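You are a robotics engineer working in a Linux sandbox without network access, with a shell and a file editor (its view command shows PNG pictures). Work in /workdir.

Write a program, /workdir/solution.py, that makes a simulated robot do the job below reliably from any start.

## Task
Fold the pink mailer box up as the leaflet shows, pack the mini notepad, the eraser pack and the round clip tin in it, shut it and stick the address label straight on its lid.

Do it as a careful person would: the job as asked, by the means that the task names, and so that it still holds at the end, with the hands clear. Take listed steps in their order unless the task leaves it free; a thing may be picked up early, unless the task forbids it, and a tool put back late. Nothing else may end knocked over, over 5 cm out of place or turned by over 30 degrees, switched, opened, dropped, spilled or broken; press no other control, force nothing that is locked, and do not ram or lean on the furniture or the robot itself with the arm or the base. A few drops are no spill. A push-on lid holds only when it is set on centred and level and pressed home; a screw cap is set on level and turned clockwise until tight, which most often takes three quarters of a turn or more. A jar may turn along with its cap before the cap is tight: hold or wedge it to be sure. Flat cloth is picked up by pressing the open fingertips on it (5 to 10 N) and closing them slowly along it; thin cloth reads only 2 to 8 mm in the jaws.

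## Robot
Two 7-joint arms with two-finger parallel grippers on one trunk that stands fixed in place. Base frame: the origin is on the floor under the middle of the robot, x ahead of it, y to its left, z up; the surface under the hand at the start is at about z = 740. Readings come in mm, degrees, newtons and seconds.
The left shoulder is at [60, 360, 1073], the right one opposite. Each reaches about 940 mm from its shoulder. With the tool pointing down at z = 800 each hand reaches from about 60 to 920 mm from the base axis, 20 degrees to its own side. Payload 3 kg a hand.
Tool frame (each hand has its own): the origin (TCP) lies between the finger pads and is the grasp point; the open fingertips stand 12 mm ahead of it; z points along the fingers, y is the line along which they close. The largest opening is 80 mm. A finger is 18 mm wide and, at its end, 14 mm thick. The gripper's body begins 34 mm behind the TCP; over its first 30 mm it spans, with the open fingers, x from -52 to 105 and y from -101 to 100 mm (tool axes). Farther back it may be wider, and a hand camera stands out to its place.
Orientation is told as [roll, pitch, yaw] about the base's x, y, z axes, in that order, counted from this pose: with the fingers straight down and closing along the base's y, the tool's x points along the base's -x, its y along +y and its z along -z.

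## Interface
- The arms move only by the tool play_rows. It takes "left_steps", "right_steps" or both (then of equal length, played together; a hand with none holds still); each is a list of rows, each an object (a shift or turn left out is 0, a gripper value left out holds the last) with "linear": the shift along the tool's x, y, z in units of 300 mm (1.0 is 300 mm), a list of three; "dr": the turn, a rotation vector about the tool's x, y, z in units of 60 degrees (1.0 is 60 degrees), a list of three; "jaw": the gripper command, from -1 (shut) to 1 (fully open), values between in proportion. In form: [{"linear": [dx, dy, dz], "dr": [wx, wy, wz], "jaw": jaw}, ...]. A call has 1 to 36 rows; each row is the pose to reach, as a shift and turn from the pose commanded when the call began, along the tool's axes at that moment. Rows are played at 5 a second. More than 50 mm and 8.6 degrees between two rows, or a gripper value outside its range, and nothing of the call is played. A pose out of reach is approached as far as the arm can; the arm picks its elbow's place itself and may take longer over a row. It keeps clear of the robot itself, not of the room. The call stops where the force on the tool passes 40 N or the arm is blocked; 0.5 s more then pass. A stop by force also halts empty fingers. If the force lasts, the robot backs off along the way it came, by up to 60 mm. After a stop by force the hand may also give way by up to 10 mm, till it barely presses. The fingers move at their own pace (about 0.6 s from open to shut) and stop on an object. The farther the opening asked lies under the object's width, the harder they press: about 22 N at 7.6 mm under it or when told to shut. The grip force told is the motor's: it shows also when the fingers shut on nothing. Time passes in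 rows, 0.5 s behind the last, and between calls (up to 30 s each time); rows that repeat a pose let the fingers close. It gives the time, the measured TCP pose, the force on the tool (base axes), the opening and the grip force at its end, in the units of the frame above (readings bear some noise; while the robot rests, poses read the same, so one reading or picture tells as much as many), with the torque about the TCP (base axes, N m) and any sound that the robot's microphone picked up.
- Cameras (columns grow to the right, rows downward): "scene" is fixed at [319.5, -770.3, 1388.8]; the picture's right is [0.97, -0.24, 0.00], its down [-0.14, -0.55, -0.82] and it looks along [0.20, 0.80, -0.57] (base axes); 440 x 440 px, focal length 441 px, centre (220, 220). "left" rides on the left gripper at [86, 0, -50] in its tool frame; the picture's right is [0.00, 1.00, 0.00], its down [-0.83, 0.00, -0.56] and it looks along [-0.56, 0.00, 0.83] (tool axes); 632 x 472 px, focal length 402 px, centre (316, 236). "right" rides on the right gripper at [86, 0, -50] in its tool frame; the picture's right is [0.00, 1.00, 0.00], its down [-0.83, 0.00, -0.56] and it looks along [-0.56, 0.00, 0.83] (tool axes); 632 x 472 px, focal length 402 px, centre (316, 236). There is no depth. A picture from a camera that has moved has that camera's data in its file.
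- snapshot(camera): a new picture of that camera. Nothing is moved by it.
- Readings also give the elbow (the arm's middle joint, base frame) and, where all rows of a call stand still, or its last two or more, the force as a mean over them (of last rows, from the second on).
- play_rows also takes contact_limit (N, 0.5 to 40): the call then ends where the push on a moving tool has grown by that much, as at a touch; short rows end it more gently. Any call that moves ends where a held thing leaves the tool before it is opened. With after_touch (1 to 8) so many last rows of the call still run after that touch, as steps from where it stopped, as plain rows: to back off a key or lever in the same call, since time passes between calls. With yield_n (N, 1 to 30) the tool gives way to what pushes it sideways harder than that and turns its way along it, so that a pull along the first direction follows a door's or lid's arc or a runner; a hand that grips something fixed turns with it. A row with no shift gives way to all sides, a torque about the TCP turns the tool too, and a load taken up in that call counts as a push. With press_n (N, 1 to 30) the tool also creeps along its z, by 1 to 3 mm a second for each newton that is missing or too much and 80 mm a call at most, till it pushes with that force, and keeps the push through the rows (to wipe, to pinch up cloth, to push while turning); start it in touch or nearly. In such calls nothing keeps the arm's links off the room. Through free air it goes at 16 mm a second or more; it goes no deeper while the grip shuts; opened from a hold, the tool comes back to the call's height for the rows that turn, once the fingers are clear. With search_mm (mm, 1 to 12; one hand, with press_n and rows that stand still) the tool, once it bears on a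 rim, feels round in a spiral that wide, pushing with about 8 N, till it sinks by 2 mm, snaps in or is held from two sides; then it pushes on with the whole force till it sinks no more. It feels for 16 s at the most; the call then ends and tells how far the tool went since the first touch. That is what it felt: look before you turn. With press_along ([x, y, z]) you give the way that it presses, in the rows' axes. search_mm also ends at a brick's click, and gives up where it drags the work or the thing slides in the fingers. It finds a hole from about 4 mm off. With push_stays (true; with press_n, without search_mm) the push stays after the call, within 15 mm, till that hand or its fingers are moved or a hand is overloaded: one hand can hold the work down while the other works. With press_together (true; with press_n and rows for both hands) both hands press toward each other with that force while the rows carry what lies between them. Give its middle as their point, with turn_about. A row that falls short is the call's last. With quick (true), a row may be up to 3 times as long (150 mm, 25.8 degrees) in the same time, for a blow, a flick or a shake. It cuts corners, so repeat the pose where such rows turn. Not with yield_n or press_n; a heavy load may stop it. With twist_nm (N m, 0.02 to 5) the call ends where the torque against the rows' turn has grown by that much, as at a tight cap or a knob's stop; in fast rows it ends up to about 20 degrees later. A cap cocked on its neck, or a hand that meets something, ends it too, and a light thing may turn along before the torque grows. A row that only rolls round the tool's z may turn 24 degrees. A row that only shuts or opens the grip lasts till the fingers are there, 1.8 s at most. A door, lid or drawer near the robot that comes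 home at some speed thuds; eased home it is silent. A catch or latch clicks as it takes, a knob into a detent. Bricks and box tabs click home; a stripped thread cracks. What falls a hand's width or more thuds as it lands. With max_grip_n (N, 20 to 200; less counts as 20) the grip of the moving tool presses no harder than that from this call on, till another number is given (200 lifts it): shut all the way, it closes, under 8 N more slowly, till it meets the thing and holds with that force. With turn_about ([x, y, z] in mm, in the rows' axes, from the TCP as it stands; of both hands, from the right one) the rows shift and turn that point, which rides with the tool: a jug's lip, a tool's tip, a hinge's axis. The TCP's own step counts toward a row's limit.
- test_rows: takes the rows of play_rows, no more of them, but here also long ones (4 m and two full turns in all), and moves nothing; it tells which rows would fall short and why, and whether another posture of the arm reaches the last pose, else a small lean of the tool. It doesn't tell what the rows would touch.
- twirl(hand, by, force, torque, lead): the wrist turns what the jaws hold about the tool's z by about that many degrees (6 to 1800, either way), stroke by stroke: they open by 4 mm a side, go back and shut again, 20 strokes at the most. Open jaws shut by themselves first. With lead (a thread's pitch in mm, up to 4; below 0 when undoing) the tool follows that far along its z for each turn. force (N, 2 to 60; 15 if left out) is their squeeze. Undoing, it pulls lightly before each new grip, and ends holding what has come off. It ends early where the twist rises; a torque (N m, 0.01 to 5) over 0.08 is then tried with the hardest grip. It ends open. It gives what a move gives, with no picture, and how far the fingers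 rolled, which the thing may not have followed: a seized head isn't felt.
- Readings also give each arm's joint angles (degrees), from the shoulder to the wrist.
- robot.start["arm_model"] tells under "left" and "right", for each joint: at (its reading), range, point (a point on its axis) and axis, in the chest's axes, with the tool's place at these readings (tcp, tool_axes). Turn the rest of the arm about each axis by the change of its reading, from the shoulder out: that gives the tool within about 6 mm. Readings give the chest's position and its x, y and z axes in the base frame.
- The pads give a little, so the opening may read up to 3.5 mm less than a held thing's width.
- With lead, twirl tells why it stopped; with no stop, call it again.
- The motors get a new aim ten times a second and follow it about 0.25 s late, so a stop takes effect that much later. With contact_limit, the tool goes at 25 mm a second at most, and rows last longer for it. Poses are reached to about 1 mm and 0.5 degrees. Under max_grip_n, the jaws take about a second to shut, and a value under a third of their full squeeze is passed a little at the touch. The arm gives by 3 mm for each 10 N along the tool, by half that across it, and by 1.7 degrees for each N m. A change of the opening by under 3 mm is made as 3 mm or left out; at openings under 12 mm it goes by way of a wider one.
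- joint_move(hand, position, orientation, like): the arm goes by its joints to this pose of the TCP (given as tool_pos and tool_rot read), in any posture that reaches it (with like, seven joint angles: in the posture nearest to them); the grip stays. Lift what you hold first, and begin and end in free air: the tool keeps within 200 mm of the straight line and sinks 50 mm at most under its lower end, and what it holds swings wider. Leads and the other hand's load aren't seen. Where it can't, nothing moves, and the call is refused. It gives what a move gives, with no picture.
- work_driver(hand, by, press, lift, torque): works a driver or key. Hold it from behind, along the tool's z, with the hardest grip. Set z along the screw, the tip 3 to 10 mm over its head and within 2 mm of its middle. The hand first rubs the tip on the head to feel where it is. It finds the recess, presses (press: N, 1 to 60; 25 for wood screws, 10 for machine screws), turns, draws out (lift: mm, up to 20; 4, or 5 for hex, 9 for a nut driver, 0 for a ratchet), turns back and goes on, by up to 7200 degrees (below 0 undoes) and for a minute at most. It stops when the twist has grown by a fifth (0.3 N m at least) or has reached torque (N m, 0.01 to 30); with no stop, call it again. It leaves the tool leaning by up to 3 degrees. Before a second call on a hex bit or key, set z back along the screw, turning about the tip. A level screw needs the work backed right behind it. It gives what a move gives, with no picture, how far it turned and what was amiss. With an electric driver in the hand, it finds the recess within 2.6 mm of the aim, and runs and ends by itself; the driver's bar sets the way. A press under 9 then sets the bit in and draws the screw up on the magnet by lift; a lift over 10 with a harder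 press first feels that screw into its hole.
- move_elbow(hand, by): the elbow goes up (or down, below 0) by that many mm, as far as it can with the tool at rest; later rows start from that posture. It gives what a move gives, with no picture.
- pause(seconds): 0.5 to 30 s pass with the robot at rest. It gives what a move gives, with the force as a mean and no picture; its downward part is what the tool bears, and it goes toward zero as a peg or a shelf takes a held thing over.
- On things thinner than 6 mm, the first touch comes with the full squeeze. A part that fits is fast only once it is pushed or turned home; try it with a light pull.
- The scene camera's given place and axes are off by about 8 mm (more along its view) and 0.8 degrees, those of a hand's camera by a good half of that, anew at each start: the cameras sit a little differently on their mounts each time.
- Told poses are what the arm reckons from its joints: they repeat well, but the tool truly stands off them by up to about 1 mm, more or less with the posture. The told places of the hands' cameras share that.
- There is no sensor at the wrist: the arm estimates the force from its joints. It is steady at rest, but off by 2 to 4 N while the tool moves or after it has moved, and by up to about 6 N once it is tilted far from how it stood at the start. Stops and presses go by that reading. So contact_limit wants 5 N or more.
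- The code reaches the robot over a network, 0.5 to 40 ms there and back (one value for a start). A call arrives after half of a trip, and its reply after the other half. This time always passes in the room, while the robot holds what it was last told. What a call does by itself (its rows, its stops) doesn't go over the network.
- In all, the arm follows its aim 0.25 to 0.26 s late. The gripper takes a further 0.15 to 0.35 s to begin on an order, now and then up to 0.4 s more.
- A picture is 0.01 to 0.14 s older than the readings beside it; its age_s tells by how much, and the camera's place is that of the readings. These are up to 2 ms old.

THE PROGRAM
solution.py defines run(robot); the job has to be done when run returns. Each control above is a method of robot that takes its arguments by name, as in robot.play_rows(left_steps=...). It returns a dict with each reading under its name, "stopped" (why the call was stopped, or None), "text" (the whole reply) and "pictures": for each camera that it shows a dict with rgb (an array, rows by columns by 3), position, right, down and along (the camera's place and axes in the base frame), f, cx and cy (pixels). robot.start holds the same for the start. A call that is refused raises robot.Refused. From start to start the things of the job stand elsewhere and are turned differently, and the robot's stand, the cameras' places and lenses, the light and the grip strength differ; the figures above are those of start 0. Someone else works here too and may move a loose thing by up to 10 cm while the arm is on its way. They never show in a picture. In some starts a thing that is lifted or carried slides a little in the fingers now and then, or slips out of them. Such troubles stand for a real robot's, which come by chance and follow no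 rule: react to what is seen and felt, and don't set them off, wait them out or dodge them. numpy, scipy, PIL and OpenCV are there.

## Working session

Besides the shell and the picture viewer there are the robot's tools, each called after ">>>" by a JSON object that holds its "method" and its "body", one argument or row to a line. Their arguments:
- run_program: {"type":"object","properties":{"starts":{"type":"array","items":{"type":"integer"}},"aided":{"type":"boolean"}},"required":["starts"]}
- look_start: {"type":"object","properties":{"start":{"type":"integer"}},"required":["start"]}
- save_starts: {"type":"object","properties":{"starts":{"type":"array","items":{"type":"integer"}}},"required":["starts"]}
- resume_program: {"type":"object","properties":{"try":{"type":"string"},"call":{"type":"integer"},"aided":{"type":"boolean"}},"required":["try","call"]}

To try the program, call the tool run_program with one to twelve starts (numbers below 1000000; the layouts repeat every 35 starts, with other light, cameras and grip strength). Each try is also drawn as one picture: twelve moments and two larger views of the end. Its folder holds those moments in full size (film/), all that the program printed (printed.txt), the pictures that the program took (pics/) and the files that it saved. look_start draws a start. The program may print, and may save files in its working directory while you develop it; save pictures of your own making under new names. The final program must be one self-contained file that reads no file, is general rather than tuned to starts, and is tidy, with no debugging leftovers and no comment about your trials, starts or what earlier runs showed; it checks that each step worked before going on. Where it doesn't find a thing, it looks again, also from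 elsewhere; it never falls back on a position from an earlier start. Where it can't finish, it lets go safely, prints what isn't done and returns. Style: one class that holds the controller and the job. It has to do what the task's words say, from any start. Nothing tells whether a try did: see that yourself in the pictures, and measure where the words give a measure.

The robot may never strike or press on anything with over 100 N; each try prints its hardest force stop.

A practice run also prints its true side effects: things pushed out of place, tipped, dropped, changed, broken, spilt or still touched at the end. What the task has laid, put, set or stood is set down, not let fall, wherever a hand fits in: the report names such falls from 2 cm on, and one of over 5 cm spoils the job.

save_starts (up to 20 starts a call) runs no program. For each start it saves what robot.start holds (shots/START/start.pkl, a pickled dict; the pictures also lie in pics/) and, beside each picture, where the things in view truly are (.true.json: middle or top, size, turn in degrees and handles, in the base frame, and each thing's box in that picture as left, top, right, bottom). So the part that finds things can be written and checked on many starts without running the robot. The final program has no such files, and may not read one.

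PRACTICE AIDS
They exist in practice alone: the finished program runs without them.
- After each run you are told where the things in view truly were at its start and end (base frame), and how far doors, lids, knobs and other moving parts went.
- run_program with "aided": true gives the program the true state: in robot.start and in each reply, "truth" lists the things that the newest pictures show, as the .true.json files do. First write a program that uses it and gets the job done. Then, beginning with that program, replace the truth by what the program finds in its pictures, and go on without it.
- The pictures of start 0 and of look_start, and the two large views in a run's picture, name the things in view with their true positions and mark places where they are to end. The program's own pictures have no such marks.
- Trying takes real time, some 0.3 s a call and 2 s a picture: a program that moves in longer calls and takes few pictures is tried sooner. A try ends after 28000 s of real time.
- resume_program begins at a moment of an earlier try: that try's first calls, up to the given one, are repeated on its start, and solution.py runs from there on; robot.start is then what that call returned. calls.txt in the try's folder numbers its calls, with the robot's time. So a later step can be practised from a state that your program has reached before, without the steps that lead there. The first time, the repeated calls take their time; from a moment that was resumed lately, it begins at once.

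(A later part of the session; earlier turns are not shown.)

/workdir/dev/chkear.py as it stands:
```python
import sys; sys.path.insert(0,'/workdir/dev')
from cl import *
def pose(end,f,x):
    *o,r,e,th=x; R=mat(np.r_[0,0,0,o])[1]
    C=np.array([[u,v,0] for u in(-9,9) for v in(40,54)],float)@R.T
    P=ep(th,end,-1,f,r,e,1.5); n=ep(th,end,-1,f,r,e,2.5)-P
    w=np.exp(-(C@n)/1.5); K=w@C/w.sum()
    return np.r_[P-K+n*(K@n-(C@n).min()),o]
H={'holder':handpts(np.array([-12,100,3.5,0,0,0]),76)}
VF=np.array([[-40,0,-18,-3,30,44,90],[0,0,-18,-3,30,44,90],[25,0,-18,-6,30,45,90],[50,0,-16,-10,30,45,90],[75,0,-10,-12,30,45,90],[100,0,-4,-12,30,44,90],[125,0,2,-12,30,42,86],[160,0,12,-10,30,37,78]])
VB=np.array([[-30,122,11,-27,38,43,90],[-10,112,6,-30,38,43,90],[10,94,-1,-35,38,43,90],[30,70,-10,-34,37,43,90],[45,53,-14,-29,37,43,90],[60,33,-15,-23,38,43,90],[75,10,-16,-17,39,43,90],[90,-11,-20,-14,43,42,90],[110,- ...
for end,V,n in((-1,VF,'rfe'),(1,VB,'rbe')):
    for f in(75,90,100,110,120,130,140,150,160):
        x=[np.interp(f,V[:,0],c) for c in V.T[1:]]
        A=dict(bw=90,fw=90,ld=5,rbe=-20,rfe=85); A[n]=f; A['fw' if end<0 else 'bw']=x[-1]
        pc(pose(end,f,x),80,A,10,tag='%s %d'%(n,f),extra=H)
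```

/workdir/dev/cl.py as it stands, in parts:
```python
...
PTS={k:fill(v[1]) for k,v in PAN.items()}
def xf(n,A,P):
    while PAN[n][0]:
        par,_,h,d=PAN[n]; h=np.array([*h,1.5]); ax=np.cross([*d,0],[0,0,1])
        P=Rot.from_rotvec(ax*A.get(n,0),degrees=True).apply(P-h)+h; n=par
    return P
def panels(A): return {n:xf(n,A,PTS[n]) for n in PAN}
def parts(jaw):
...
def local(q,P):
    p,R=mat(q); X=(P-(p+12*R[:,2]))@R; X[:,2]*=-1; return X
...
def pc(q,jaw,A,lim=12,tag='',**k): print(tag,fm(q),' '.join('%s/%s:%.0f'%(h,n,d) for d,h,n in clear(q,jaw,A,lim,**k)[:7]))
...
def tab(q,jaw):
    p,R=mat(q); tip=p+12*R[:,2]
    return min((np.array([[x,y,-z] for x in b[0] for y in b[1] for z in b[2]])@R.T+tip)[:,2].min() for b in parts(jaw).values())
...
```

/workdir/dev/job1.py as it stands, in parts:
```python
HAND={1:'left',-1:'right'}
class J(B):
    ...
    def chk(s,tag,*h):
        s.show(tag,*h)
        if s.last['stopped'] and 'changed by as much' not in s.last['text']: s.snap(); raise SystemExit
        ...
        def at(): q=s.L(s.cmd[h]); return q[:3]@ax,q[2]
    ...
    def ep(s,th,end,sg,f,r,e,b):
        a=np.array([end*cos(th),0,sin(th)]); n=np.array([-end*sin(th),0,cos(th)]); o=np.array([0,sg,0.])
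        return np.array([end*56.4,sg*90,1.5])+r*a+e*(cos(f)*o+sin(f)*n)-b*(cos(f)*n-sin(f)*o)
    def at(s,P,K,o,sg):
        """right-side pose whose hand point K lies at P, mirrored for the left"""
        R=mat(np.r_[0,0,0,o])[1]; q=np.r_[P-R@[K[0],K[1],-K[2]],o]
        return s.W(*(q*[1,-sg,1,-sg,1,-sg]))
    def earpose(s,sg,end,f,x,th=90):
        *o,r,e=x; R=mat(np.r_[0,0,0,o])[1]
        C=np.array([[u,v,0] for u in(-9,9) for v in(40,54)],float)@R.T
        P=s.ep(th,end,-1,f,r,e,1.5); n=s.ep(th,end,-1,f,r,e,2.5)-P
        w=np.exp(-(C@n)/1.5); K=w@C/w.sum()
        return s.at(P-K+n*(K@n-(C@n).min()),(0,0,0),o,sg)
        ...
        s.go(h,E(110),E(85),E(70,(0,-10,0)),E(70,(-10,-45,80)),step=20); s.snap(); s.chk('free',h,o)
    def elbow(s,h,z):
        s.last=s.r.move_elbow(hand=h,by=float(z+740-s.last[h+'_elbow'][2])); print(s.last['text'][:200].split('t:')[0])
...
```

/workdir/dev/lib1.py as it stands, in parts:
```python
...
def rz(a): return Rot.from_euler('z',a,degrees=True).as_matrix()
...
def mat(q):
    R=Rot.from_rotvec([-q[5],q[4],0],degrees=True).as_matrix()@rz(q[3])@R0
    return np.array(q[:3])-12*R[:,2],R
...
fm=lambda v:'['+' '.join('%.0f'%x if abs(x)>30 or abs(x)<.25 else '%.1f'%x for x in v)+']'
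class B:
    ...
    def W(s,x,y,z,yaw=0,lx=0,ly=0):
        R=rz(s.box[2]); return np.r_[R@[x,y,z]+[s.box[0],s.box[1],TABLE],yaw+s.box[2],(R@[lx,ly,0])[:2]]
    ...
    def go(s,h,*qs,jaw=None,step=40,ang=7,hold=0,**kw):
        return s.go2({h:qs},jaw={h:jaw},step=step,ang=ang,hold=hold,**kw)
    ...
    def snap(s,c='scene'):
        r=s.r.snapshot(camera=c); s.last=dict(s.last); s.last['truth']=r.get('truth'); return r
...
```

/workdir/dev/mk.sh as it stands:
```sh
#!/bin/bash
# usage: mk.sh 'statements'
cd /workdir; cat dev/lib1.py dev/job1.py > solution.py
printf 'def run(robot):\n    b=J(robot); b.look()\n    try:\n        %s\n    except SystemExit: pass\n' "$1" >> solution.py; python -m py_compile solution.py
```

```bash
cd /workdir; python - <<'E'
s=open('dev/job1.py').read()
a=s.index("    def earpose("); b=s.index("    def elbow(")
new='''    def earpose(s,sg,end,f,x):
        *o,r,e,th=x; R=mat(np.r_[0,0,0,o])[1]
        C=np.array([[u,v,0] for u in(-9,9) for v in(40,54)],float)@R.T
        P=s.ep(th,end,-1,f,r,e,1.5); n=s.ep(th,end,-1,f,r,e,2.5)-P
        w=np.exp(-(C@n)/1.5); K=w@C/w.sum()
        return s.at(P-K+n*(K@n-(C@n).min()),(0,0,0),o,sg)
    def ear(s,sg,end,top=155):
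        h=HAND[sg]; o=HAND[-sg]; W=s.W
        if end<0: V=np.array([[-40,0,-18,-3,30,44,90],[0,0,-18,-3,30,44,90],[25,0,-18,-6,30,45,90],[50,0,-16,-10,30,45,90],[75,0,-10,-12,30,45,90],[100,0,-4,-12,30,44,90],[125,0,2,-12,30,42,86],[160,0,12,-10,30,37,78]])
        else: V=np.array([[-30,122,11,-27,38,43,90],[-10,112,6,-30,38,43,90],[10,94,-1,-35,38,43,90],[30,70,-10,-34,37,43,90],[45,53,-14,-29,37,43,90],[60,33,-15,-23,38,43,90],[75,10,-16,-17,39,43,90],[90,-11,-20,-14,43,42,90],[110,-12,-17,-6,41,42,87],[130,-5,-17,-6,36,41,82],[160,3,-25,-9,34,37,76]])
        def E(f,d=(0,0,0)):
            q=s.earpose(sg,end,f,[np.interp(f,V[:,0],c) for c in V.T[1:]]); q[:3]+=rz(s.box[2])@(np.array(d)*[1,-sg,1]); return q
        if end<0:
            s.go(h,E(-40,(0,0,100)),jaw=80); s.elbow(h,380); s.go(h,E(-40))
        else:
            s.go(h,W(0,sg*210,150,0,0,sg*10),W(60,sg*215,150,-sg*110,5,sg*20),jaw=80); s.elbow(h,380)
            s.go(h,E(-32,(10,-50,60)),E(-32,(4,-15,10)),E(-32),step=25)
        s.go(h,*[E(f) for f in range(-15,125,15)],step=8,ang=6); s.snap(); s.chk('e120',h,o)
        s.go(h,E(130),E(140),step=3); s.snap(); s.chk('e140',h,o)
        s.go(h,E(top),step=3,hold=18); s.snap(); s.chk('held',h,o)
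        s.go(h,E(130),E(110),E(85),E(70,(0,-10,0)),E(70,(-10,-45,80)),step=20); s.snap(); s.chk('free',h,o)
'''
open('dev/job1.py','w').write(s[:a]+new+s[b:])
E
dev/mk.sh "b.ear(-1,-1); b.ear(-1,1); b.nudge(-1); b.side(-1)"; cat dev/q.sh
```

```text
#!/bin/bash
# short log of newest run: q.sh from to
d=$(ls -d /workdir/runs/*/ | sort | tail -1); echo $d; sed -E 's/(\] w[0-9]+ g[0-9]+ j[-0-9,]+ e[0-9]+) [lr] \[[^]]*\] (F\[[^]]*\]).* e[0-9]+/\1/' $d/printed.txt | cut -c1-${3:-170} | sed -n "${1:-1},${2:-200}p"
```

>>> {"method": "resume_program", "body": {
  "try": "042_start0",
  "call": 124,
  "aided": true
}}

```text
start 0: the program ran to its end; ended at 254 s after 18 calls; force stops 1, the hardest at 40 N; side effects: order box is still touched; order box left side is still touched; picture: runs/046_start0/film.png
truly, at the start (base frame, mm): pink mailer box middle [461.0, -8.0, 741.0], turned -100.0 degrees; mini notepad middle [459.0, 330.0, 748.0], turned -101.0 degrees; pink mailer box inside top [464.0, -9.0, 743.0], turned -100.0 degrees; eraser pack middle [623.0, 186.0, 748.0], turned -102.0 degrees; round clip tin middle [407.0, 236.0, 748.0], turned 23.0 degrees; address label middle [624.0, -355.0, 815.0], turned -104.0 degrees; pink mailer box right lid wing middle [619.0, -146.0, 741.0], turned to 0.0 degrees (shut 90.0, open 0.0); pink mailer box right back ear middle [528.0, -137.0, 741.0], turned to 0.0 degrees (shut 90.0, open 0.0); pink mailer box lid middle [638.0, -40.0, 741.0], turned to -0.0 degrees (shut 90.0, open 0.0); pink mailer box right outer wall middle [438.0, -134.0, 741.0], turned to -0.0 degrees (shut 90.0, open 0.0); pink mailer box back wall middle [550.0, -24.0, 741.0], turned to -0.0 degrees (shut 90.0,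 open 0.0); pink mailer box right wall top middle [431.0, -171.0, 741.0], turned to 0.0 degrees (shut 90.0, open 0.0); label feeder middle [666.0, -365.0, 777.0], turned -104.0 degrees; pink mailer box right inner wall middle [424.0, -208.0, 741.0], turned to 0.0 degrees (shut 90.0, open 0.0); pink mailer box tuck flap middle [722.0, -56.0, 741.0], turned to -0.0 degrees (shut 90.0, open 0.0); pink mailer box right front ear middle [352.0, -105.0, 741.0], turned to -0.0 degrees (shut 90.0, open 0.0)
truly, at the end (base frame, mm): pink mailer box middle [445.0, -4.0, 741.0], turned -100.0 degrees; pink mailer box inside top [449.0, -5.0, 743.0], turned -100.0 degrees; eraser pack middle [623.0, 186.0, 748.0], turned -102.0 degrees; round clip tin middle [396.0, 239.0, 748.0], turned 25.0 degrees; address label middle [624.0, -355.0, 815.0], turned -104.0 degrees; pink mailer box left outer wall middle [467.0, 122.0, 741.0], turned to 0.0 degrees (shut 90.0, open 0.0); pink mailer box right back ear middle [474.0, -125.0, 775.0], turned to 17.6 degrees (shut 90.0, open 0.0); pink mailer box right wall top middle [416.0, -167.0, 742.0], turned to 0.9 degrees (shut 90.0, open 0.0); pink mailer box left front ear middle [393.0, 121.0, 771.0], turned to -18.4 degrees (shut 90.0, open 0.0); pink mailer box right inner wall middle [409.0, -204.0, 743.0], turned to 0.0 degrees (shut 90.0, open 0.0); pink mailer box left wall top middle [474.0, 159.0, 742.0], turned to 0.6 degrees (shut 90.0, open 0.0); pink mailer box right outer wall middle [423.0, -130.0, 742.0], turned to 0.2 degrees (shut 90.0, open 0.0); pink mailer box left back ear middle [530.0, 96.0, 774.0], turned to -20.0 degrees (shut 90.0, open 0.0); pink mailer box right lid wing middle [482.0, -120.0, 865.0],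 turned to 0.1 degrees (shut 90.0, open 0.0); pink mailer box left inner wall middle [480.0, 196.0, 742.0], turned to 0.4 degrees (shut 90.0, open 0.0); pink mailer box front wall middle [380.0, 7.0, 775.0], turned to 74.8 degrees (shut 90.0, open 0.0)
truly, parts that move: pink mailer box right lid wing turns from 90 (shut) to 0 (open) degrees: 0 at the start, 0 to 0.1 on the way, 0.1 at the end; pink mailer box right back ear turns from 90 (shut) to 0 (open) degrees: 0 at the start, -42.8 to 17.6 on the way, 17.6 at the end; pink mailer box lid turns from 90 (shut) to 0 (open) degrees: -0 at the start, -0 to 11.4 on the way, 3.8 at the end; pink mailer box right outer wall turns from 90 (shut) to 0 (open) degrees: -0 at the start, -0 to 0.2 on the way, 0.2 at the end; pink mailer box back wall turns from 90 (shut) to 0 (open) degrees: -0 at the start, -0 to 153.1 on the way, 86.2 at the end; pink mailer box right wall top turns from 90 (shut) to 0 (open) degrees: 0 at the start, 0 to 0.9 on the way, 0.9 at the end; pink mailer box right inner wall turns from 90 (shut) to 0 (open) degrees: 0 at the start, 0 to 0 on the way, 0 at the end; pink mailer box tuck flap turns from 90 (shut) to 0 (open) degrees: -0 at the start, -0 to 2.9 on the way, 1.2 at the end

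230.7 e120 r [-11.7 -123 22.1 0.3 1.1 -12.1] F[-0.9 -0.9 0.3] w80 g0 j110,76,-16 e370 l [-9.1 101 3.4 1.3 -0 0] F[-0.6 5.2 25.2] w76 g0 j-74,39,72 e505 fw=88 lbe=-20 lfe=-18 rbe=-18 rfe=126 box[444 -8.0 741],-10,0
232.6 e140 r [-25.5 -113 22.9 -0 6.3 -10.9] F[-1.7 1.6 0.3] w80 g0 j105,80,-14 e381 l [-9.1 101 3.4 1.2 -0 0] F[-0.7 5.2 24.3] w76 g0 j-74,39,72 e505 fw=81 lbe=-20 lfe=-18 rbe=-18 rfe=146 box[444 -8.0 741],-11,0
237.8 held r [-37 -110 23.1 0 10.6 -10.2] F[0 -0.5 -0.5] w80 g0 j102,83,-13 e386 l [-9.2 101 3.4 1.0 -0 0] F[-0.6 5.0 24.9] w76 g0 j-74,39,72 e505 fw=73 lbe=-20 lfe=-18 rbe=-18 rfe=158 box[444 -8.0 741],-11,0
240.7 free r [-32 -205 99 0.3 -11.1 -11.5] F[-1.1 1.8 -0.4] w80 g0 j108,70,-18 e384 l [-9.2 100 3.4 0.9 -0 0] F[-0.5 5.1 24.5] w76 g0 j-74,39,72 e505 bw=87 fw=73 lbe=-20 lfe=-18 box[443 -9.0 741],-11,0

   | stopped in row 23 (left hand): the force on the tool passed its limit at 40 N (the readings are from after the stop); the commanded pose is now the measured one
253.7 e120 r [62 -161 33 46 -13.1 -28.5] F[0 1.6 -1.5] w80 g0 j128,64,-93 e450 l [-9.4 102 3.7 1.1 -0 0] F[-1.0 0.7 -2.4] w76 g0 j-73,39,72 e506 fw=75 lbe=-20 lfe=-18 rbe=18 box[445 -4.0 741],-10,0
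```

View /workdir/runs/046_start0/film.png

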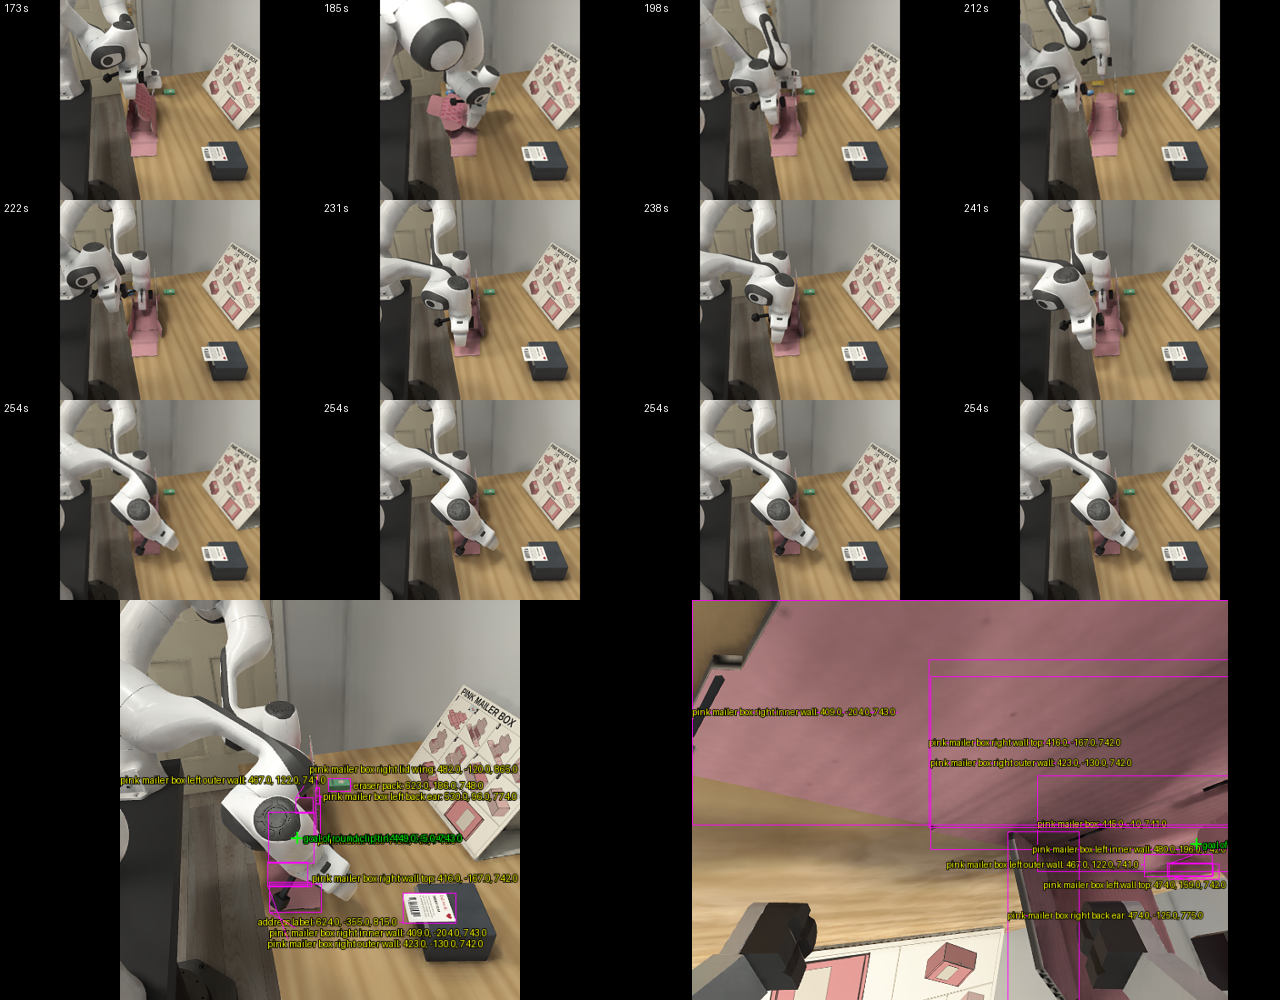

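```bash
cd /workdir; grep -E "^2[3-6][0-9]\.[0-9] " runs/042_start0/printed.txt | cut -c1-220; cat runs/046_start0/printed.txt | sed -n 5,12p | cut -c1-250
```

```text
230.0 e75 r [-20.5 -156 19.2 0 -9.8 -11.7] F[-2.1 -0 0.4] w80 g0 j120,66,-18 e357 l [-12.0 99 3.1 0 -0 0] F[-6.2 4.9 24.5] w76 g0 j-73,39,71 e505 fw=92 lbe=-20 lfe=-18 rbe=-18 rfe=74 box[440 -9.0 741],-12,0
231.8 e120 r [-8.4 -123 21.2 0 -3.9 -12.0] F[0 0.6 -0] w80 g0 j113,72,-16 e362 l [-10.9 100 3.4 0.8 -0 0] F[-3.8 4.4 26.1] w76 g0 j-73,39,72 e505 fw=90 lbe=-20 lfe=-18 rbe=-18 rfe=125 box[442 -9.0 741],-11,0
236.0 held r [-14.8 -113 20.6 0 -3.9 -12.0] F[-1.3 -0 -0.9] w80 g0 j113,71,-14 e364 l [-10.9 100 3.5 0.7 -0 0] F[-3.1 4.2 25.1] w76 g0 j-74,39,72 e505 fw=84 lbe=-20 lfe=-18 rbe=-18 rfe=136 box[442 -9.0 741],-11,0
238.6 free r [-32 -205 99 0 -10.9 -11.3] F[0.3 1.2 -1.0] w80 g0 j108,70,-18 e386 l [-10.9 100 3.5 0.7 -0 0] F[-2.8 4.2 24.6] w76 g0 j-73,39,72 e505 bw=87 fw=81 lbe=-20 lfe=-18 rfe=76 box[442 -9.0 741],-11,0
246.6 e0 r [127 -98 43 122 11.1 -26.8] F[-0 3.4 0] w80 g0 j109,96,-147 e367 l [-10.9 99 3.5 0.5 -0 0] F[-2.9 3.8 25.6] w76 g0 j-74,39,72 e505 bw=87 fw=81 lbe=-20 lfe=-18 rbe=-18 box[442 -9.0 741],-11,0
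250.2 e30 r [86 -151 32 70 -10.0 -34] F[0.5 1.9 -1.9] w80 g0 j129,76,-115 e419 l [-10.8 99 3.5 0.5 -0 0] F[-2.2 3.5 24.7] w76 g0 j-74,39,72 e505 bw=94 fw=81 lbe=-20 lfe=-18 rbe=31 box[442 -9.0 741],-11,0
253.5 e75 r [32 -153 29.9 10.3 -16.1 -16.6] F[0.8 1.9 -1.5] w80 g0 j122,42,-51 e485 l [-10.8 99 3.5 0.4 -0 0] F[-2.2 3.6 24.7] w76 g0 j-74,39,72 e505 fw=81 lbe=-20 lfe=-18 rbe=77 rfe=76 box[442 -9.0 741],-11,0
256.5 e120 r [-5.3 -119 39 -19.5 -16.1 2.7] F[-1.7 0.9 -0.9] w80 g0 j79,21,20 e524 l [-10.8 99 3.5 0.4 -0 0] F[-2.3 3.8 24.4] w76 g0 j-74,39,72 e505 fw=81 lbe=-20 lfe=-18 rbe=115 rfe=76 box[442 -9.0 741],-11,0
260.9 held r [-0.8 -109 39 -19.0 -11.9 2.9] F[-0.8 -0.7 -0.4] w80 g0 j74,27,21 e526 l [-10.8 99 3.5 0.4 -0 0] F[-2.2 3.7 24.9] w76 g0 j-74,39,72 e505 fw=81 lbe=-20 lfe=-18 rbe=128 rfe=76 box[442 -9.0 741],-11,0
264.6 free r [28.9 -200 109 17.8 -15.5 -18.7] F[1.0 1.7 -1.4] w80 g0 j108,41,-59 e561 l [-10.8 99 3.5 0.3 -0 0] F[-1.9 3.7 24.6] w76 g0 j-74,39,71 e505 bw=74 fw=81 lbe=-20 lfe=-18 rbe=71 box[442 -9.0 741],-11,0
267.2 down r [-9.7 -291 9.1 0 0 1.1] F[-0.3 0.3 0.7] w62 g0 j93,42,-35 e515 l [-10.7 99 3.5 0.3 -0 0] F[-2.2 3.3 25.3] w76 g0 j-74,39,71 e505 bw=74 fw=81 lbe=-20 lfe=-18 ld=4 box[442 -9.0 741],-11,0
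240.7 free r [-32 -205 99 0.3 -11.1 -11.5] F[-1.1 1.8 -0.4] w80 g0 j108,70,-18 e384 l [-9.2 100 3.4 0.9 -0 0] F[-0.5 5.1 24.5] w76 g0 j-74,39,72 e505 bw=87 fw=73 lbe=-20 lfe=-18 box[443 -9.0 741],-11,0

   | stopped in row 23 (left hand): the force on the tool passed its limit at 40 N (the readings are from after the stop); the commanded pose is now the measured one
253.7 e120 r [62 -161 33 46 -13.1 -28.5] F[0 1.6 -1.5] w80 g0 j128,64,-93 e450 l [-9.4 102 3.7 1.1 -0 0] F[-1.0 0.7 -2.4] w76 g0 j-73,39,72 e506 fw=75 lbe=-20 lfe=-18 rbe=18 box[445 -4.0 741],-10,0
```

```bash
cd /workdir; tail -12 runs/046_start0/calls.txt; python - <<'E'
s=open('dev/job1.py').read()
s+='''    def dbg(s):
        sg=-1; end=1; h='right'; o='left'
        s.box=np.array([439.5,-9,-12]); s.cmd[h][3]=(s.cmd[h][3]+90)%360-90
        V=np.array([[-30,122,11,-27,38,43,90],[-10,112,6,-30,38,43,90],[10,94,-1,-35,38,43,90],[30,70,-10,-34,37,43,90],[45,53,-14,-29,37,43,90],[60,33,-15,-23,38,43,90],[75,10,-16,-17,39,43,90],[90,-11,-20,-14,43,42,90],[110,-12,-17,-6,41,42,87],[130,-5,-17,-6,36,41,82],[160,3,-25,-9,34,37,76]])
        E=lambda f: s.earpose(sg,end,f,[np.interp(f,V[:,0],c) for c in V.T[1:]])
        s.snap(h); s.chk('e0',h,o)
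        for f in(-15,0,15,30,40,50,60,75):
            s.go(h,E(f),step=8,ang=6); s.snap(h); s.chk('e%d'%f,h,o)
'''
open('dev/job1.py','w').write(s)
E
dev/mk.sh "b.dbg()"
```

```text
131 232.6 s play_rows
132 232.6 s snapshot
133 237.8 s play_rows
134 237.8 s snapshot
135 240.7 s play_rows
136 240.8 s snapshot
137 245.3 s play_rows
138 246.4 s move_elbow
139 248.8 s play_rows
140 253.7 s play_rows
141 253.7 s snapshot
142 253.8 s snapshot
```

>>> {"method": "resume_program", "body": {
  "try": "046_start0",
  "call": 139,
  "aided": true
}}

```text
start 0: the program ran to its end; ended at 250 s after 5 calls; force stops 1, the hardest at 47 N; side effects: order box is still touched; order box left side is still touched; picture: runs/047_start0/film.png
truly, at the start (base frame, mm): pink mailer box middle [461.0, -8.0, 741.0], turned -100.0 degrees; mini notepad middle [459.0, 330.0, 748.0], turned -101.0 degrees; pink mailer box inside top [464.0, -9.0, 743.0], turned -100.0 degrees; eraser pack middle [623.0, 186.0, 748.0], turned -102.0 degrees; round clip tin middle [407.0, 236.0, 748.0], turned 23.0 degrees; address label middle [624.0, -355.0, 815.0], turned -104.0 degrees; pink mailer box right lid wing middle [619.0, -146.0, 741.0], turned to 0.0 degrees (shut 90.0, open 0.0); pink mailer box right back ear middle [528.0, -137.0, 741.0], turned to 0.0 degrees (shut 90.0, open 0.0); pink mailer box lid middle [638.0, -40.0, 741.0], turned to -0.0 degrees (shut 90.0, open 0.0); pink mailer box right outer wall middle [438.0, -134.0, 741.0], turned to -0.0 degrees (shut 90.0, open 0.0); pink mailer box back wall middle [550.0, -24.0, 741.0], turned to -0.0 degrees (shut 90.0, open 0.0); pink mailer box right wall top middle [431.0, -171.0, 741.0],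 turned to 0.0 degrees (shut 90.0, open 0.0); label feeder middle [666.0, -365.0, 777.0], turned -104.0 degrees; pink mailer box right inner wall middle [424.0, -208.0, 741.0], turned to 0.0 degrees (shut 90.0, open 0.0); pink mailer box tuck flap middle [722.0, -56.0, 741.0], turned to -0.0 degrees (shut 90.0, open 0.0); pink mailer box right front ear middle [352.0, -105.0, 741.0], turned to -0.0 degrees (shut 90.0, open 0.0)
truly, at the end (base frame, mm): pink mailer box middle [442.0, -7.0, 741.0], turned -101.0 degrees; mini notepad middle [459.0, 330.0, 748.0], turned -101.0 degrees; pink mailer box inside top [446.0, -8.0, 743.0], turned -101.0 degrees; eraser pack middle [623.0, 186.0, 748.0], turned -102.0 degrees; round clip tin middle [396.0, 239.0, 748.0], turned 25.0 degrees; address label middle [624.0, -355.0, 815.0], turned -104.0 degrees; pink mailer box left outer wall middle [466.0, 118.0, 741.0], turned to -0.0 degrees (shut 90.0, open 0.0); pink mailer box left front ear middle [391.0, 118.0, 771.0], turned to -18.4 degrees (shut 90.0, open 0.0); pink mailer box right back ear middle [484.0, -132.0, 774.0], turned to -14.5 degrees (shut 90.0, open 0.0); pink mailer box left back ear middle [528.0, 92.0, 774.0], turned to -20.0 degrees (shut 90.0, open 0.0); pink mailer box right lid wing middle [478.0, -124.0, 865.0], turned to 0.1 degrees (shut 90.0, open 0.0); pink mailer box left inner wall middle [480.0, 192.0, 742.0], turned to 0.5 degrees (shut 90.0, open 0.0); pink mailer box front wall middle [377.0, 5.0, 774.0], turned to 73.5 degrees (shut 90.0, open 0.0); pink mailer box back wall middle [499.0, -18.0, 776.0], turned to 88.2 degrees (shut 90.0, open 0.0); pink mailer box left lid wing middle [518.0, 88.0, 865.0], turned to 0.1 degrees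 (shut 90.0, open 0.0); pink mailer box right outer wall middle [419.0, -133.0, 742.0], turned to 0.1 degrees (shut 90.0, open 0.0)
truly, parts that move: pink mailer box right lid wing turns from 90 (shut) to 0 (open) degrees: 0 at the start, 0 to 0.1 on the way, 0.1 at the end; pink mailer box right back ear turns from 90 (shut) to 0 (open) degrees: 0 at the start, -19.8 to 0 on the way, -14.5 at the end; pink mailer box lid turns from 90 (shut) to 0 (open) degrees: -0 at the start, -0 to 3.8 on the way, 3.8 at the end; pink mailer box right outer wall turns from 90 (shut) to 0 (open) degrees: -0 at the start, -0 to 0.1 on the way, 0.1 at the end; pink mailer box back wall turns from 90 (shut) to 0 (open) degrees: -0 at the start, -0 to 88.3 on the way, 88.2 at the end; pink mailer box right wall top turns from 90 (shut) to 0 (open) degrees: 0 at the start, 0 to 0.1 on the way, 0.1 at the end; pink mailer box right inner wall turns from 90 (shut) to 0 (open) degrees: 0 at the start, 0 to 0 on the way, 0 at the end; pink mailer box tuck flap turns from 90 (shut) to 0 (open) degrees: -0 at the start, -0 to 1.2 on the way, 1.2 at the end
248.8 e0 r [132 -111 51 123 12.5 -25.2] F[8.3 -22.7 17.2] w80 g0 j106,98,-148 e367 l [-9.9 101 3.2 0.7 -0 -0] F[-1.1 6.6 25.0] w76 g0 j-74,39,72 e505 bw=86 fw=73 lbe=-20 lfe=-18 rbe=-20 box[443 -8.0 741],-11,0
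   | stopped in row 3 (right hand): the force on the tool passed its limit at 47 N (the readings are from after the stop); the commanded pose is now the measured one
249.8 e-15 r [129 -114 50 120 12.1 -26.2] F[-2.5 3.2 0] w80 g0 j107,98,-146 e371 l [-10.7 101 3.9 0.8 -0 0] F[-1.3 0.7 -1.5] w76 g0 j-73,39,72 e506 bw=88 fw=74 lbe=-20 lfe=-18 rbe=-14 box[442 -7.0 741],-11,0
```

```bash
cd /workdir; cat dev/optear2.py | head -50; cat > dev/chk2.py <<'E'
import sys; sys.path.insert(0,'/workdir/dev')
from cl import *
exec(open('/workdir/dev/chkear.py').read().split('for end,V,n')[0])
E=lambda f: pose(1,f,[np.interp(f,VB[:,0],c) for c in VB.T[1:]])
for bw in (84,90):
  A=dict(bw=bw,fw=75,ld=4,rbe=-20,rfe=85)
  a=E(-32)
  for d in ((10,-50,60),(7,-32,35),(4,-15,10),(0,0,0)):
    pc(a+np.r_[d,0,0,0],80,A,15,tag=str(bw))
E
python dev/chk2.py
```

```text
import sys; sys.path.insert(0,'/workdir/dev')
src=open('/workdir/dev/optear.py').read().split('def cost')[0].replace('(-40,-54)','(40,54)').replace('de[:6]=np.r_[de[3:6],de[:3]];','')
exec(src)
obs=obs[(obs[:,2]<180)&(obs[:,1]<-45)]
from scipy.optimize import least_squares
FS=np.array([-30,-10,10,30,45,60,75,90,110,130]); FF=np.arange(-30,131,8.)
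X0=np.array([[90,0,-36,42,44],[90,0,-35,40,44],[85,0,-34,36,44],[75,-4,-34,34,44],[62,-10,-32,36,44],[45,-16,-30,42,44],[25,-20,-24,44,44],[5,-16,-16,43,43],[-8,-13,-4,41,43],[-12,-13,0,40,43]],float)
def itp(X,f): return np.array([np.interp(f,FS,c) for c in X.T])
cache={}
def one(f,x):
    k=(f,)+tuple(x)
    if k not in cache:
        q,de,do,t=ev(f,x)
        cache[k]=np.r_[np.maximum(10-do,0),max(8-t,0),2*max(-de[0],0),np.maximum(np.array([1,3]+[6]*(len(de)-3))-de[1:],0),.05*x[1:3],.08*max(x[3]-25,0),max(x[3]-45,0),.6*(x[4]-43)]
    return cache[k]
def res(v):
    X=v.reshape(-1,5); D=np.diff(X,axis=0)/np.diff(FS)[:,None]
    return np.r_[np.concatenate([one(f,itp(X,f)) for f in FF]),(D*[2,2,2,4,4]).ravel()]
r=least_squares(res,X0.ravel(),diff_step=None,x_scale=np.tile([5,3,3,3,1],len(FS)),max_nfev=40)
X=r.x.reshape(-1,5); print(np.c_[FS,X].round().astype(int).tolist(),r.cost)
for f in FF:
    x=itp(X,f); q,de,do,t=ev(f,x); print(f,x,fm(q[:3]),'obs %s %.0f'%(NM[do.argmin()],do.min()),'tab %.0f'%t,'ear',fm(de[:3]),'%.0f'%de[3:].min())
84 [137 -149 103 122 11.0 -27.0] 
84 [134 -131 78 122 11.0 -27.0] 
84 [131 -114 53 122 11.0 -27.0] tip+1/rbe:1 body2/rlw:10
84 [127 -99 43 122 11.0 -27.0] body2/rlw:-0 mid+1/rbe:0 tip+1/rbe:2 body/rlw:7 top+1/rbe:14
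90 [137 -149 103 122 11.0 -27.0] 
90 [134 -131 78 122 11.0 -27.0] 
90 [131 -114 53 122 11.0 -27.0] tip+1/rbe:6
90 [127 -99 43 122 11.0 -27.0] mid+1/rbe:3 body2/rlw:6 tip+1/rbe:7 body/rlw:12 top+1/rbe:14
```

View /workdir/runs/047_start0/film/00.png

```text
The path /workdir/runs/047_start0/film/00.png does not exist. Please provide a valid path.
```

```bash
cd /workdir; cat dev/optear.py | head -40
```

```text
import sys; sys.path.insert(0,'/workdir/dev')
from cl import *
from scipy.optimize import minimize
import cl
th=90
A=dict(bw=th+1,fw=88,ld=5,rfe=80)
pn=panels(A); obs=np.vstack([pn[k][::2] for k in('ld','rlw','bw','fw','rfe')]); obs=obs[obs[:,1]<-20]
jaw=80
PB=[np.array(b,float) for b in parts(jaw).values()]; NM=list(parts(jaw)); C=np.array([b.mean(1) for b in PB]); H=np.array([(b[:,1]-b[:,0])/2 for b in PB])
def dd(q,P):
    X=local(q,P); d=abs(X[None]-C[:,None])-H[:,None]
    return (np.linalg.norm(np.maximum(d,0),axis=2)+np.minimum(d.max(2),0)).min(1)-1.5
CORN=np.array([[u,v,0] for u in(-9,9) for v in(-40,-54)],float)
def pose(f,x):
    yaw,lx,ly,r,e=x; o=(yaw,lx,ly); R=mat(np.r_[0,0,0,o])[1]
    n=ep(th,1,-1,f,r,e,1)-ep(th,1,-1,f,r,e,0)
    w=np.exp(-(CORN@R.T@n)/1.5); K=(CORN*w[:,None]).sum(0)/w.sum()
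    d=(CORN@R.T@n).min()-K@R.T@n
    return np.r_[ep(th,1,-1,f,r,e,1.5-d)-R@K,o]
def ev(f,x):
    q=pose(f,x); E=xf('rbe',dict(A,rbe=f),PTS['rbe'])
    de=dd(q,E); de[:6]=np.r_[de[3:6],de[:3]]; do=dd(q,obs); t=tab(q,jaw)-3
    return q,de,do,t
def cost(x,f,prev):
    q,de,do,t=ev(f,x); c=0
    c+=(np.maximum(9-do,0)**2).sum()+max(7-t,0)**2
    c+=4*max(-de[0],0)**2+(np.maximum(np.array([0,1,3]+[6]*(len(de)-3))-de,0)[1:]**2).sum()
    c+=.004*(x[1]**2+x[2]**2)+.01*max(x[3]-25,0)**2+max(x[3]-46,0)**2+max(12-x[3],0)**2+.3*(x[4]-43)**2
    if prev is not None: c+=.006*((x[:3]-prev[:3])**2).sum()+.03*(x[3]-prev[3])**2
    return c
for x0 in([90,0,-33,30,44],):
    prev=None; x=np.array(x0,float)
    for f in(-25,-10,5,20,35,50,70,90,110,130):
        r=minimize(cost,x,args=(f,prev),method='Nelder-Mead',options=dict(maxfev=350,initial_simplex=np.vstack([x,x+np.diag([8,6,6,5,2])]))); x=prev=r.x
        q,de,do,t=ev(f,x); print(f,x,'c%.1f'%r.fun,fm(q[:3]),'obs %s %.0f'%(NM[do.argmin()],do.min()),'tab %.0f'%t,'ear',fm(de[:3]),'%.0f'%de[3:].min())
```

```bash
cd /workdir; cat > dev/optear3.py <<'E'
import sys; sys.path.insert(0,'/workdir/dev')
from cl import *
from scipy.optimize import least_squares
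jaw=80
PB=[np.array(b,float) for b in parts(jaw).values()]; NM=list(parts(jaw)); C=np.array([b.mean(1) for b in PB]); H=np.array([(b[:,1]-b[:,0])/2 for b in PB])
def dd(q,P):
    X=local(q,P); d=abs(X[None]-C[:,None])-H[:,None]
    return (np.linalg.norm(np.maximum(d,0),axis=2)+np.minimum(d.max(2),0)).min(1)-1.5
def pose(f,x,th):
    *o,r,e=x; R=mat(np.r_[0,0,0,o])[1]
    C=np.array([[u,v,0] for u in(-9,9) for v in(40,54)],float)@R.T
    P=ep(th,1,-1,f,r,e,1.5); n=ep(th,1,-1,f,r,e,2.5)-P
    w=np.exp(-(C@n)/1.5); K=w@C/w.sum()
    return np.r_[P-K+n*(K@n-(C@n).min()),o]
TH=lambda f: np.interp(f,[-40,-20,10,90,110,130,160],[87,87,90,90,87,82,76])
OB={}
def obs(f):
    if f not in OB:
        t=TH(f); L=[]
        for b in(t-3,t+3):
            pn=panels(dict(bw=b,fw=75,ld=4,rfe=88)); L+=[pn[k][::3] for k in('ld','rlw')]
        L+=[pn[k][::3] for k in('fw','rfe')]
        o=np.vstack(L); OB[f]=o[(o[:,2]<185)&(o[:,1]<-45)]
    return OB[f]
def ev(f,x):
    th=TH(f); q=pose(f,x,th); E=xf('rbe',dict(bw=th,rbe=f),PTS['rbe'])
    de=dd(q,E); return q,de,dd(q,obs(f)),tab(q,jaw)-3
FS=np.array([-36,-10,10,30,45,60,75,90,110,130,160]); FF=np.arange(-36,161,9.3)
X0=np.array([[122,11,-30,34,44],[112,6,-32,36,44],[94,-1,-35,38,43],[70,-10,-34,37,43],[53,-14,-29,37,43],[33,-15,-23,38,43],[10,-16,-17,39,43],[-11,-20,-14,43,42],[-12,-17,-6,41,42],[-5,-17,-6,36,41],[3,-25,-9,34,37]],float)
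itp=lambda X,f: np.array([np.interp(f,FS,c) for c in X.T])
cache={}
def one(f,x):
    k=(f,)+tuple(x)
    if k not in cache:
        q,de,do,t=ev(f,x)
        cache[k]=np.r_[np.maximum(12-do,0),max(9-t,0),2*max(-de[0],0),np.maximum(np.array([0,2]+[6]*(len(de)-3))-de[1:],0),.04*x[1:3],.08*max(x[3]-25,0),max(x[3]-44,0),.8*(x[4]-(42 if f<130 else 38))]
    return cache[k]
def res(v):
    X=v.reshape(-1,5); D=np.diff(X,axis=0)/np.diff(FS)[:,None]
    return np.r_[np.concatenate([one(f,itp(X,f)) for f in FF]),(D*[2,2,2,4,4]).ravel()]
r=least_squares(res,X0.ravel(),x_scale=np.tile([5,3,3,3,1],len(FS)),max_nfev=30)
X=r.x.reshape(-1,5); print(np.c_[FS,X,TH(FS)].round().astype(int).tolist(),r.cost)
for f in FF:
    x=itp(X,f); q,de,do,t=ev(f,x); print('%.0f'%f,x,fm(q[:3]),'obs %s %.0f'%(NM[do.argmin()],do.min()),'tab %.0f'%t,'ear',fm(de[:3]),'%.0f'%de[3:].min())
E
time python dev/optear3.py
```

```text
[[-36, 127, 23, -29, 38, 42, 87], [-10, 111, 9, -35, 38, 42, 88], [10, 93, -2, -39, 38, 42, 90], [30, 69, -12, -36, 37, 43, 90], [45, 47, -17, -34, 37, 43, 90], [60, 25, -23, -27, 37, 42, 90], [75, 6, -24, -17, 39, 42, 90], [90, -10, -27, -13, 41, 42, 90], [110, -11, -18, -5, 44, 43, 87], [130, -3, -22, -1, 42, 39, 82], [160, 8, -34, 2, 40, 38, 76]] 63.978847854998136
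-36 [127.3  22.8 -28.6  38.1  42.2] [128 -91 36] obs body2 12 tab 16 ear [-0 -0 13.9] 28
-27 [121.5  18.  -31.1  38.   42.2] [127 -102 36] obs body2 12 tab 17 ear [-0 -0 13.9] 28
-17 [115.7  13.1 -33.5  38.   42.2] [124 -112 37] obs body2 12 tab 18 ear [0 -0 13.9] 28
-8 [109.4   8.2 -35.8  38.   42.2] [119 -120 38] obs body2 12 tab 17 ear [0 -0 13.9] 28
1 [100.8   2.9 -37.4  37.9  42.2] [112 -129 38] obs body2 12 tab 16 ear [0 -0 13.8] 28
10 [ 92.1  -2.3 -38.8  37.7  42.2] [105 -137 38] obs body2 13 tab 12 ear [0 -0 13.8] 28
20 [ 81.1  -6.8 -37.5  37.5  42.4] [96 -144 36] obs body2 12 tab 12 ear [0 -0 13.9] 28
29 [ 70.1 -11.3 -36.3  37.2  42.7] [87 -150 34] obs body2 12 tab 10 ear [0 -0 13.9] 28
38 [ 56.7 -14.9 -34.7  36.9  43.1] [76 -154 31] obs body2 11 tab 8 ear [0 0 14.0] 28
48 [ 43.1 -18.4 -32.4  36.8  43.2] [66 -156 30.0] obs body2 11 tab 9 ear [0 0 14.1] 28
57 [ 29.6 -22.  -28.5  37.1  42.4] [55 -157 29.4] obs block 12 tab 9 ear [0.3 -0 14.0] 28
66 [ 17.2 -23.5 -22.9  37.9  42.1] [43 -156 29.4] obs block 12 tab 9 ear [0.3 0.5 14.5] 29
76 [  5.3 -24.1 -16.8  38.9  42. ] [31 -154 31] obs block 12 tab 11 ear [0 1.2 14.7] 29
85 [ -4.3 -26.1 -14.2  40.   42.1] [20.8 -148 30] obs body 12 tab 9 ear [0 2.2 15.7] 30
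94 [ -9.9 -25.2 -11.1  41.2  42.3] [14.0 -142 32] obs block 12 tab 11 ear [0.5 3.0 16.2] 30
104 [-10.6 -20.7  -7.3  42.6  42.6] [7.4 -134 35] obs block 12 tab 19 ear [0 3.4 17.1] 29
113 [ -9.9 -18.2  -4.2  43.3  42.3] [4.6 -127 38] obs body 12 tab 26 ear [0.3 4.9 18.4] 30
122 [ -6.  -20.   -2.6  42.4  40.4] [12.8 -122 40] obs body 12 tab 30 ear [0 4.0 17.7] 30
131 [ -2.2 -22.1  -1.1  41.5  38.9] [22.5 -119 42] obs block 12 tab 34 ear [0.6 3.8 17.0] 29
141 [  1.1 -26.   -0.1  40.9  38.5] [31 -115 43] obs cam 12 tab 35 ear [0.7 5.5 17.5] 30
150 [  4.4 -30.    0.9  40.2  38.1] [40 -112 43] obs block 12 tab 33 ear [0.5 8.0 18.6] 31
159 [  7.7 -33.9   1.9  39.6  37.7] [49 -109 44] obs body2 12 tab 29 ear [0.3 10.9 20.8] 32
real	0m19.736s
user	0m19.908s
sys	0m2.182s
```

```bash
cd /workdir; python - <<'E'
s=open('dev/job1.py').read()
s=s[:s.index("    def dbg(s):")]
a=s.index("        else: V=np.array([[-30,122"); b=s.index("\n",a)
s=s[:a]+"        else: V=np.array([[-36,127,23,-29,38,42,87],[-10,111,9,-35,38,42,88],[10,93,-2,-39,38,42,90],[30,69,-12,-36,37,43,90],[45,47,-17,-34,37,43,90],[60,25,-23,-27,37,42,90],[75,6,-24,-17,39,42,90],[90,-10,-25,-13,41,42,90],[110,-11,-18,-5,44,43,87],[130,-3,-21,-2,42,39,82],[160,8,-30,-2,40,38,76]])"+s[b:]
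s=s.replace("s.go(h,E(-32,(10,-50,60)),E(-32,(4,-15,10)),E(-32),step=25)","s.go(h,E(-36,(12,-60,50)),E(-36,(6,-25,5)),E(-36),step=25); s.chk('e0',h,o)")
s=s.replace("        s.go(h,*[E(f) for f in range(-15,125,15)],step=8,ang=6); s.snap(); s.chk('e120',h,o)\n","        s.go(h,*[E(f) for f in (-10,10,30,45,60,75)],step=8,ang=6); s.elbow(h,370); s.go(h,E(90),E(105),E(120),step=8,ang=6); s.snap(); s.chk('e120',h,o)\n")
open('dev/job1.py','w').write(s)
E
dev/mk.sh "b.ear(-1,1); b.nudge(-1); b.side(-1)"
```

```text
(no output)
```

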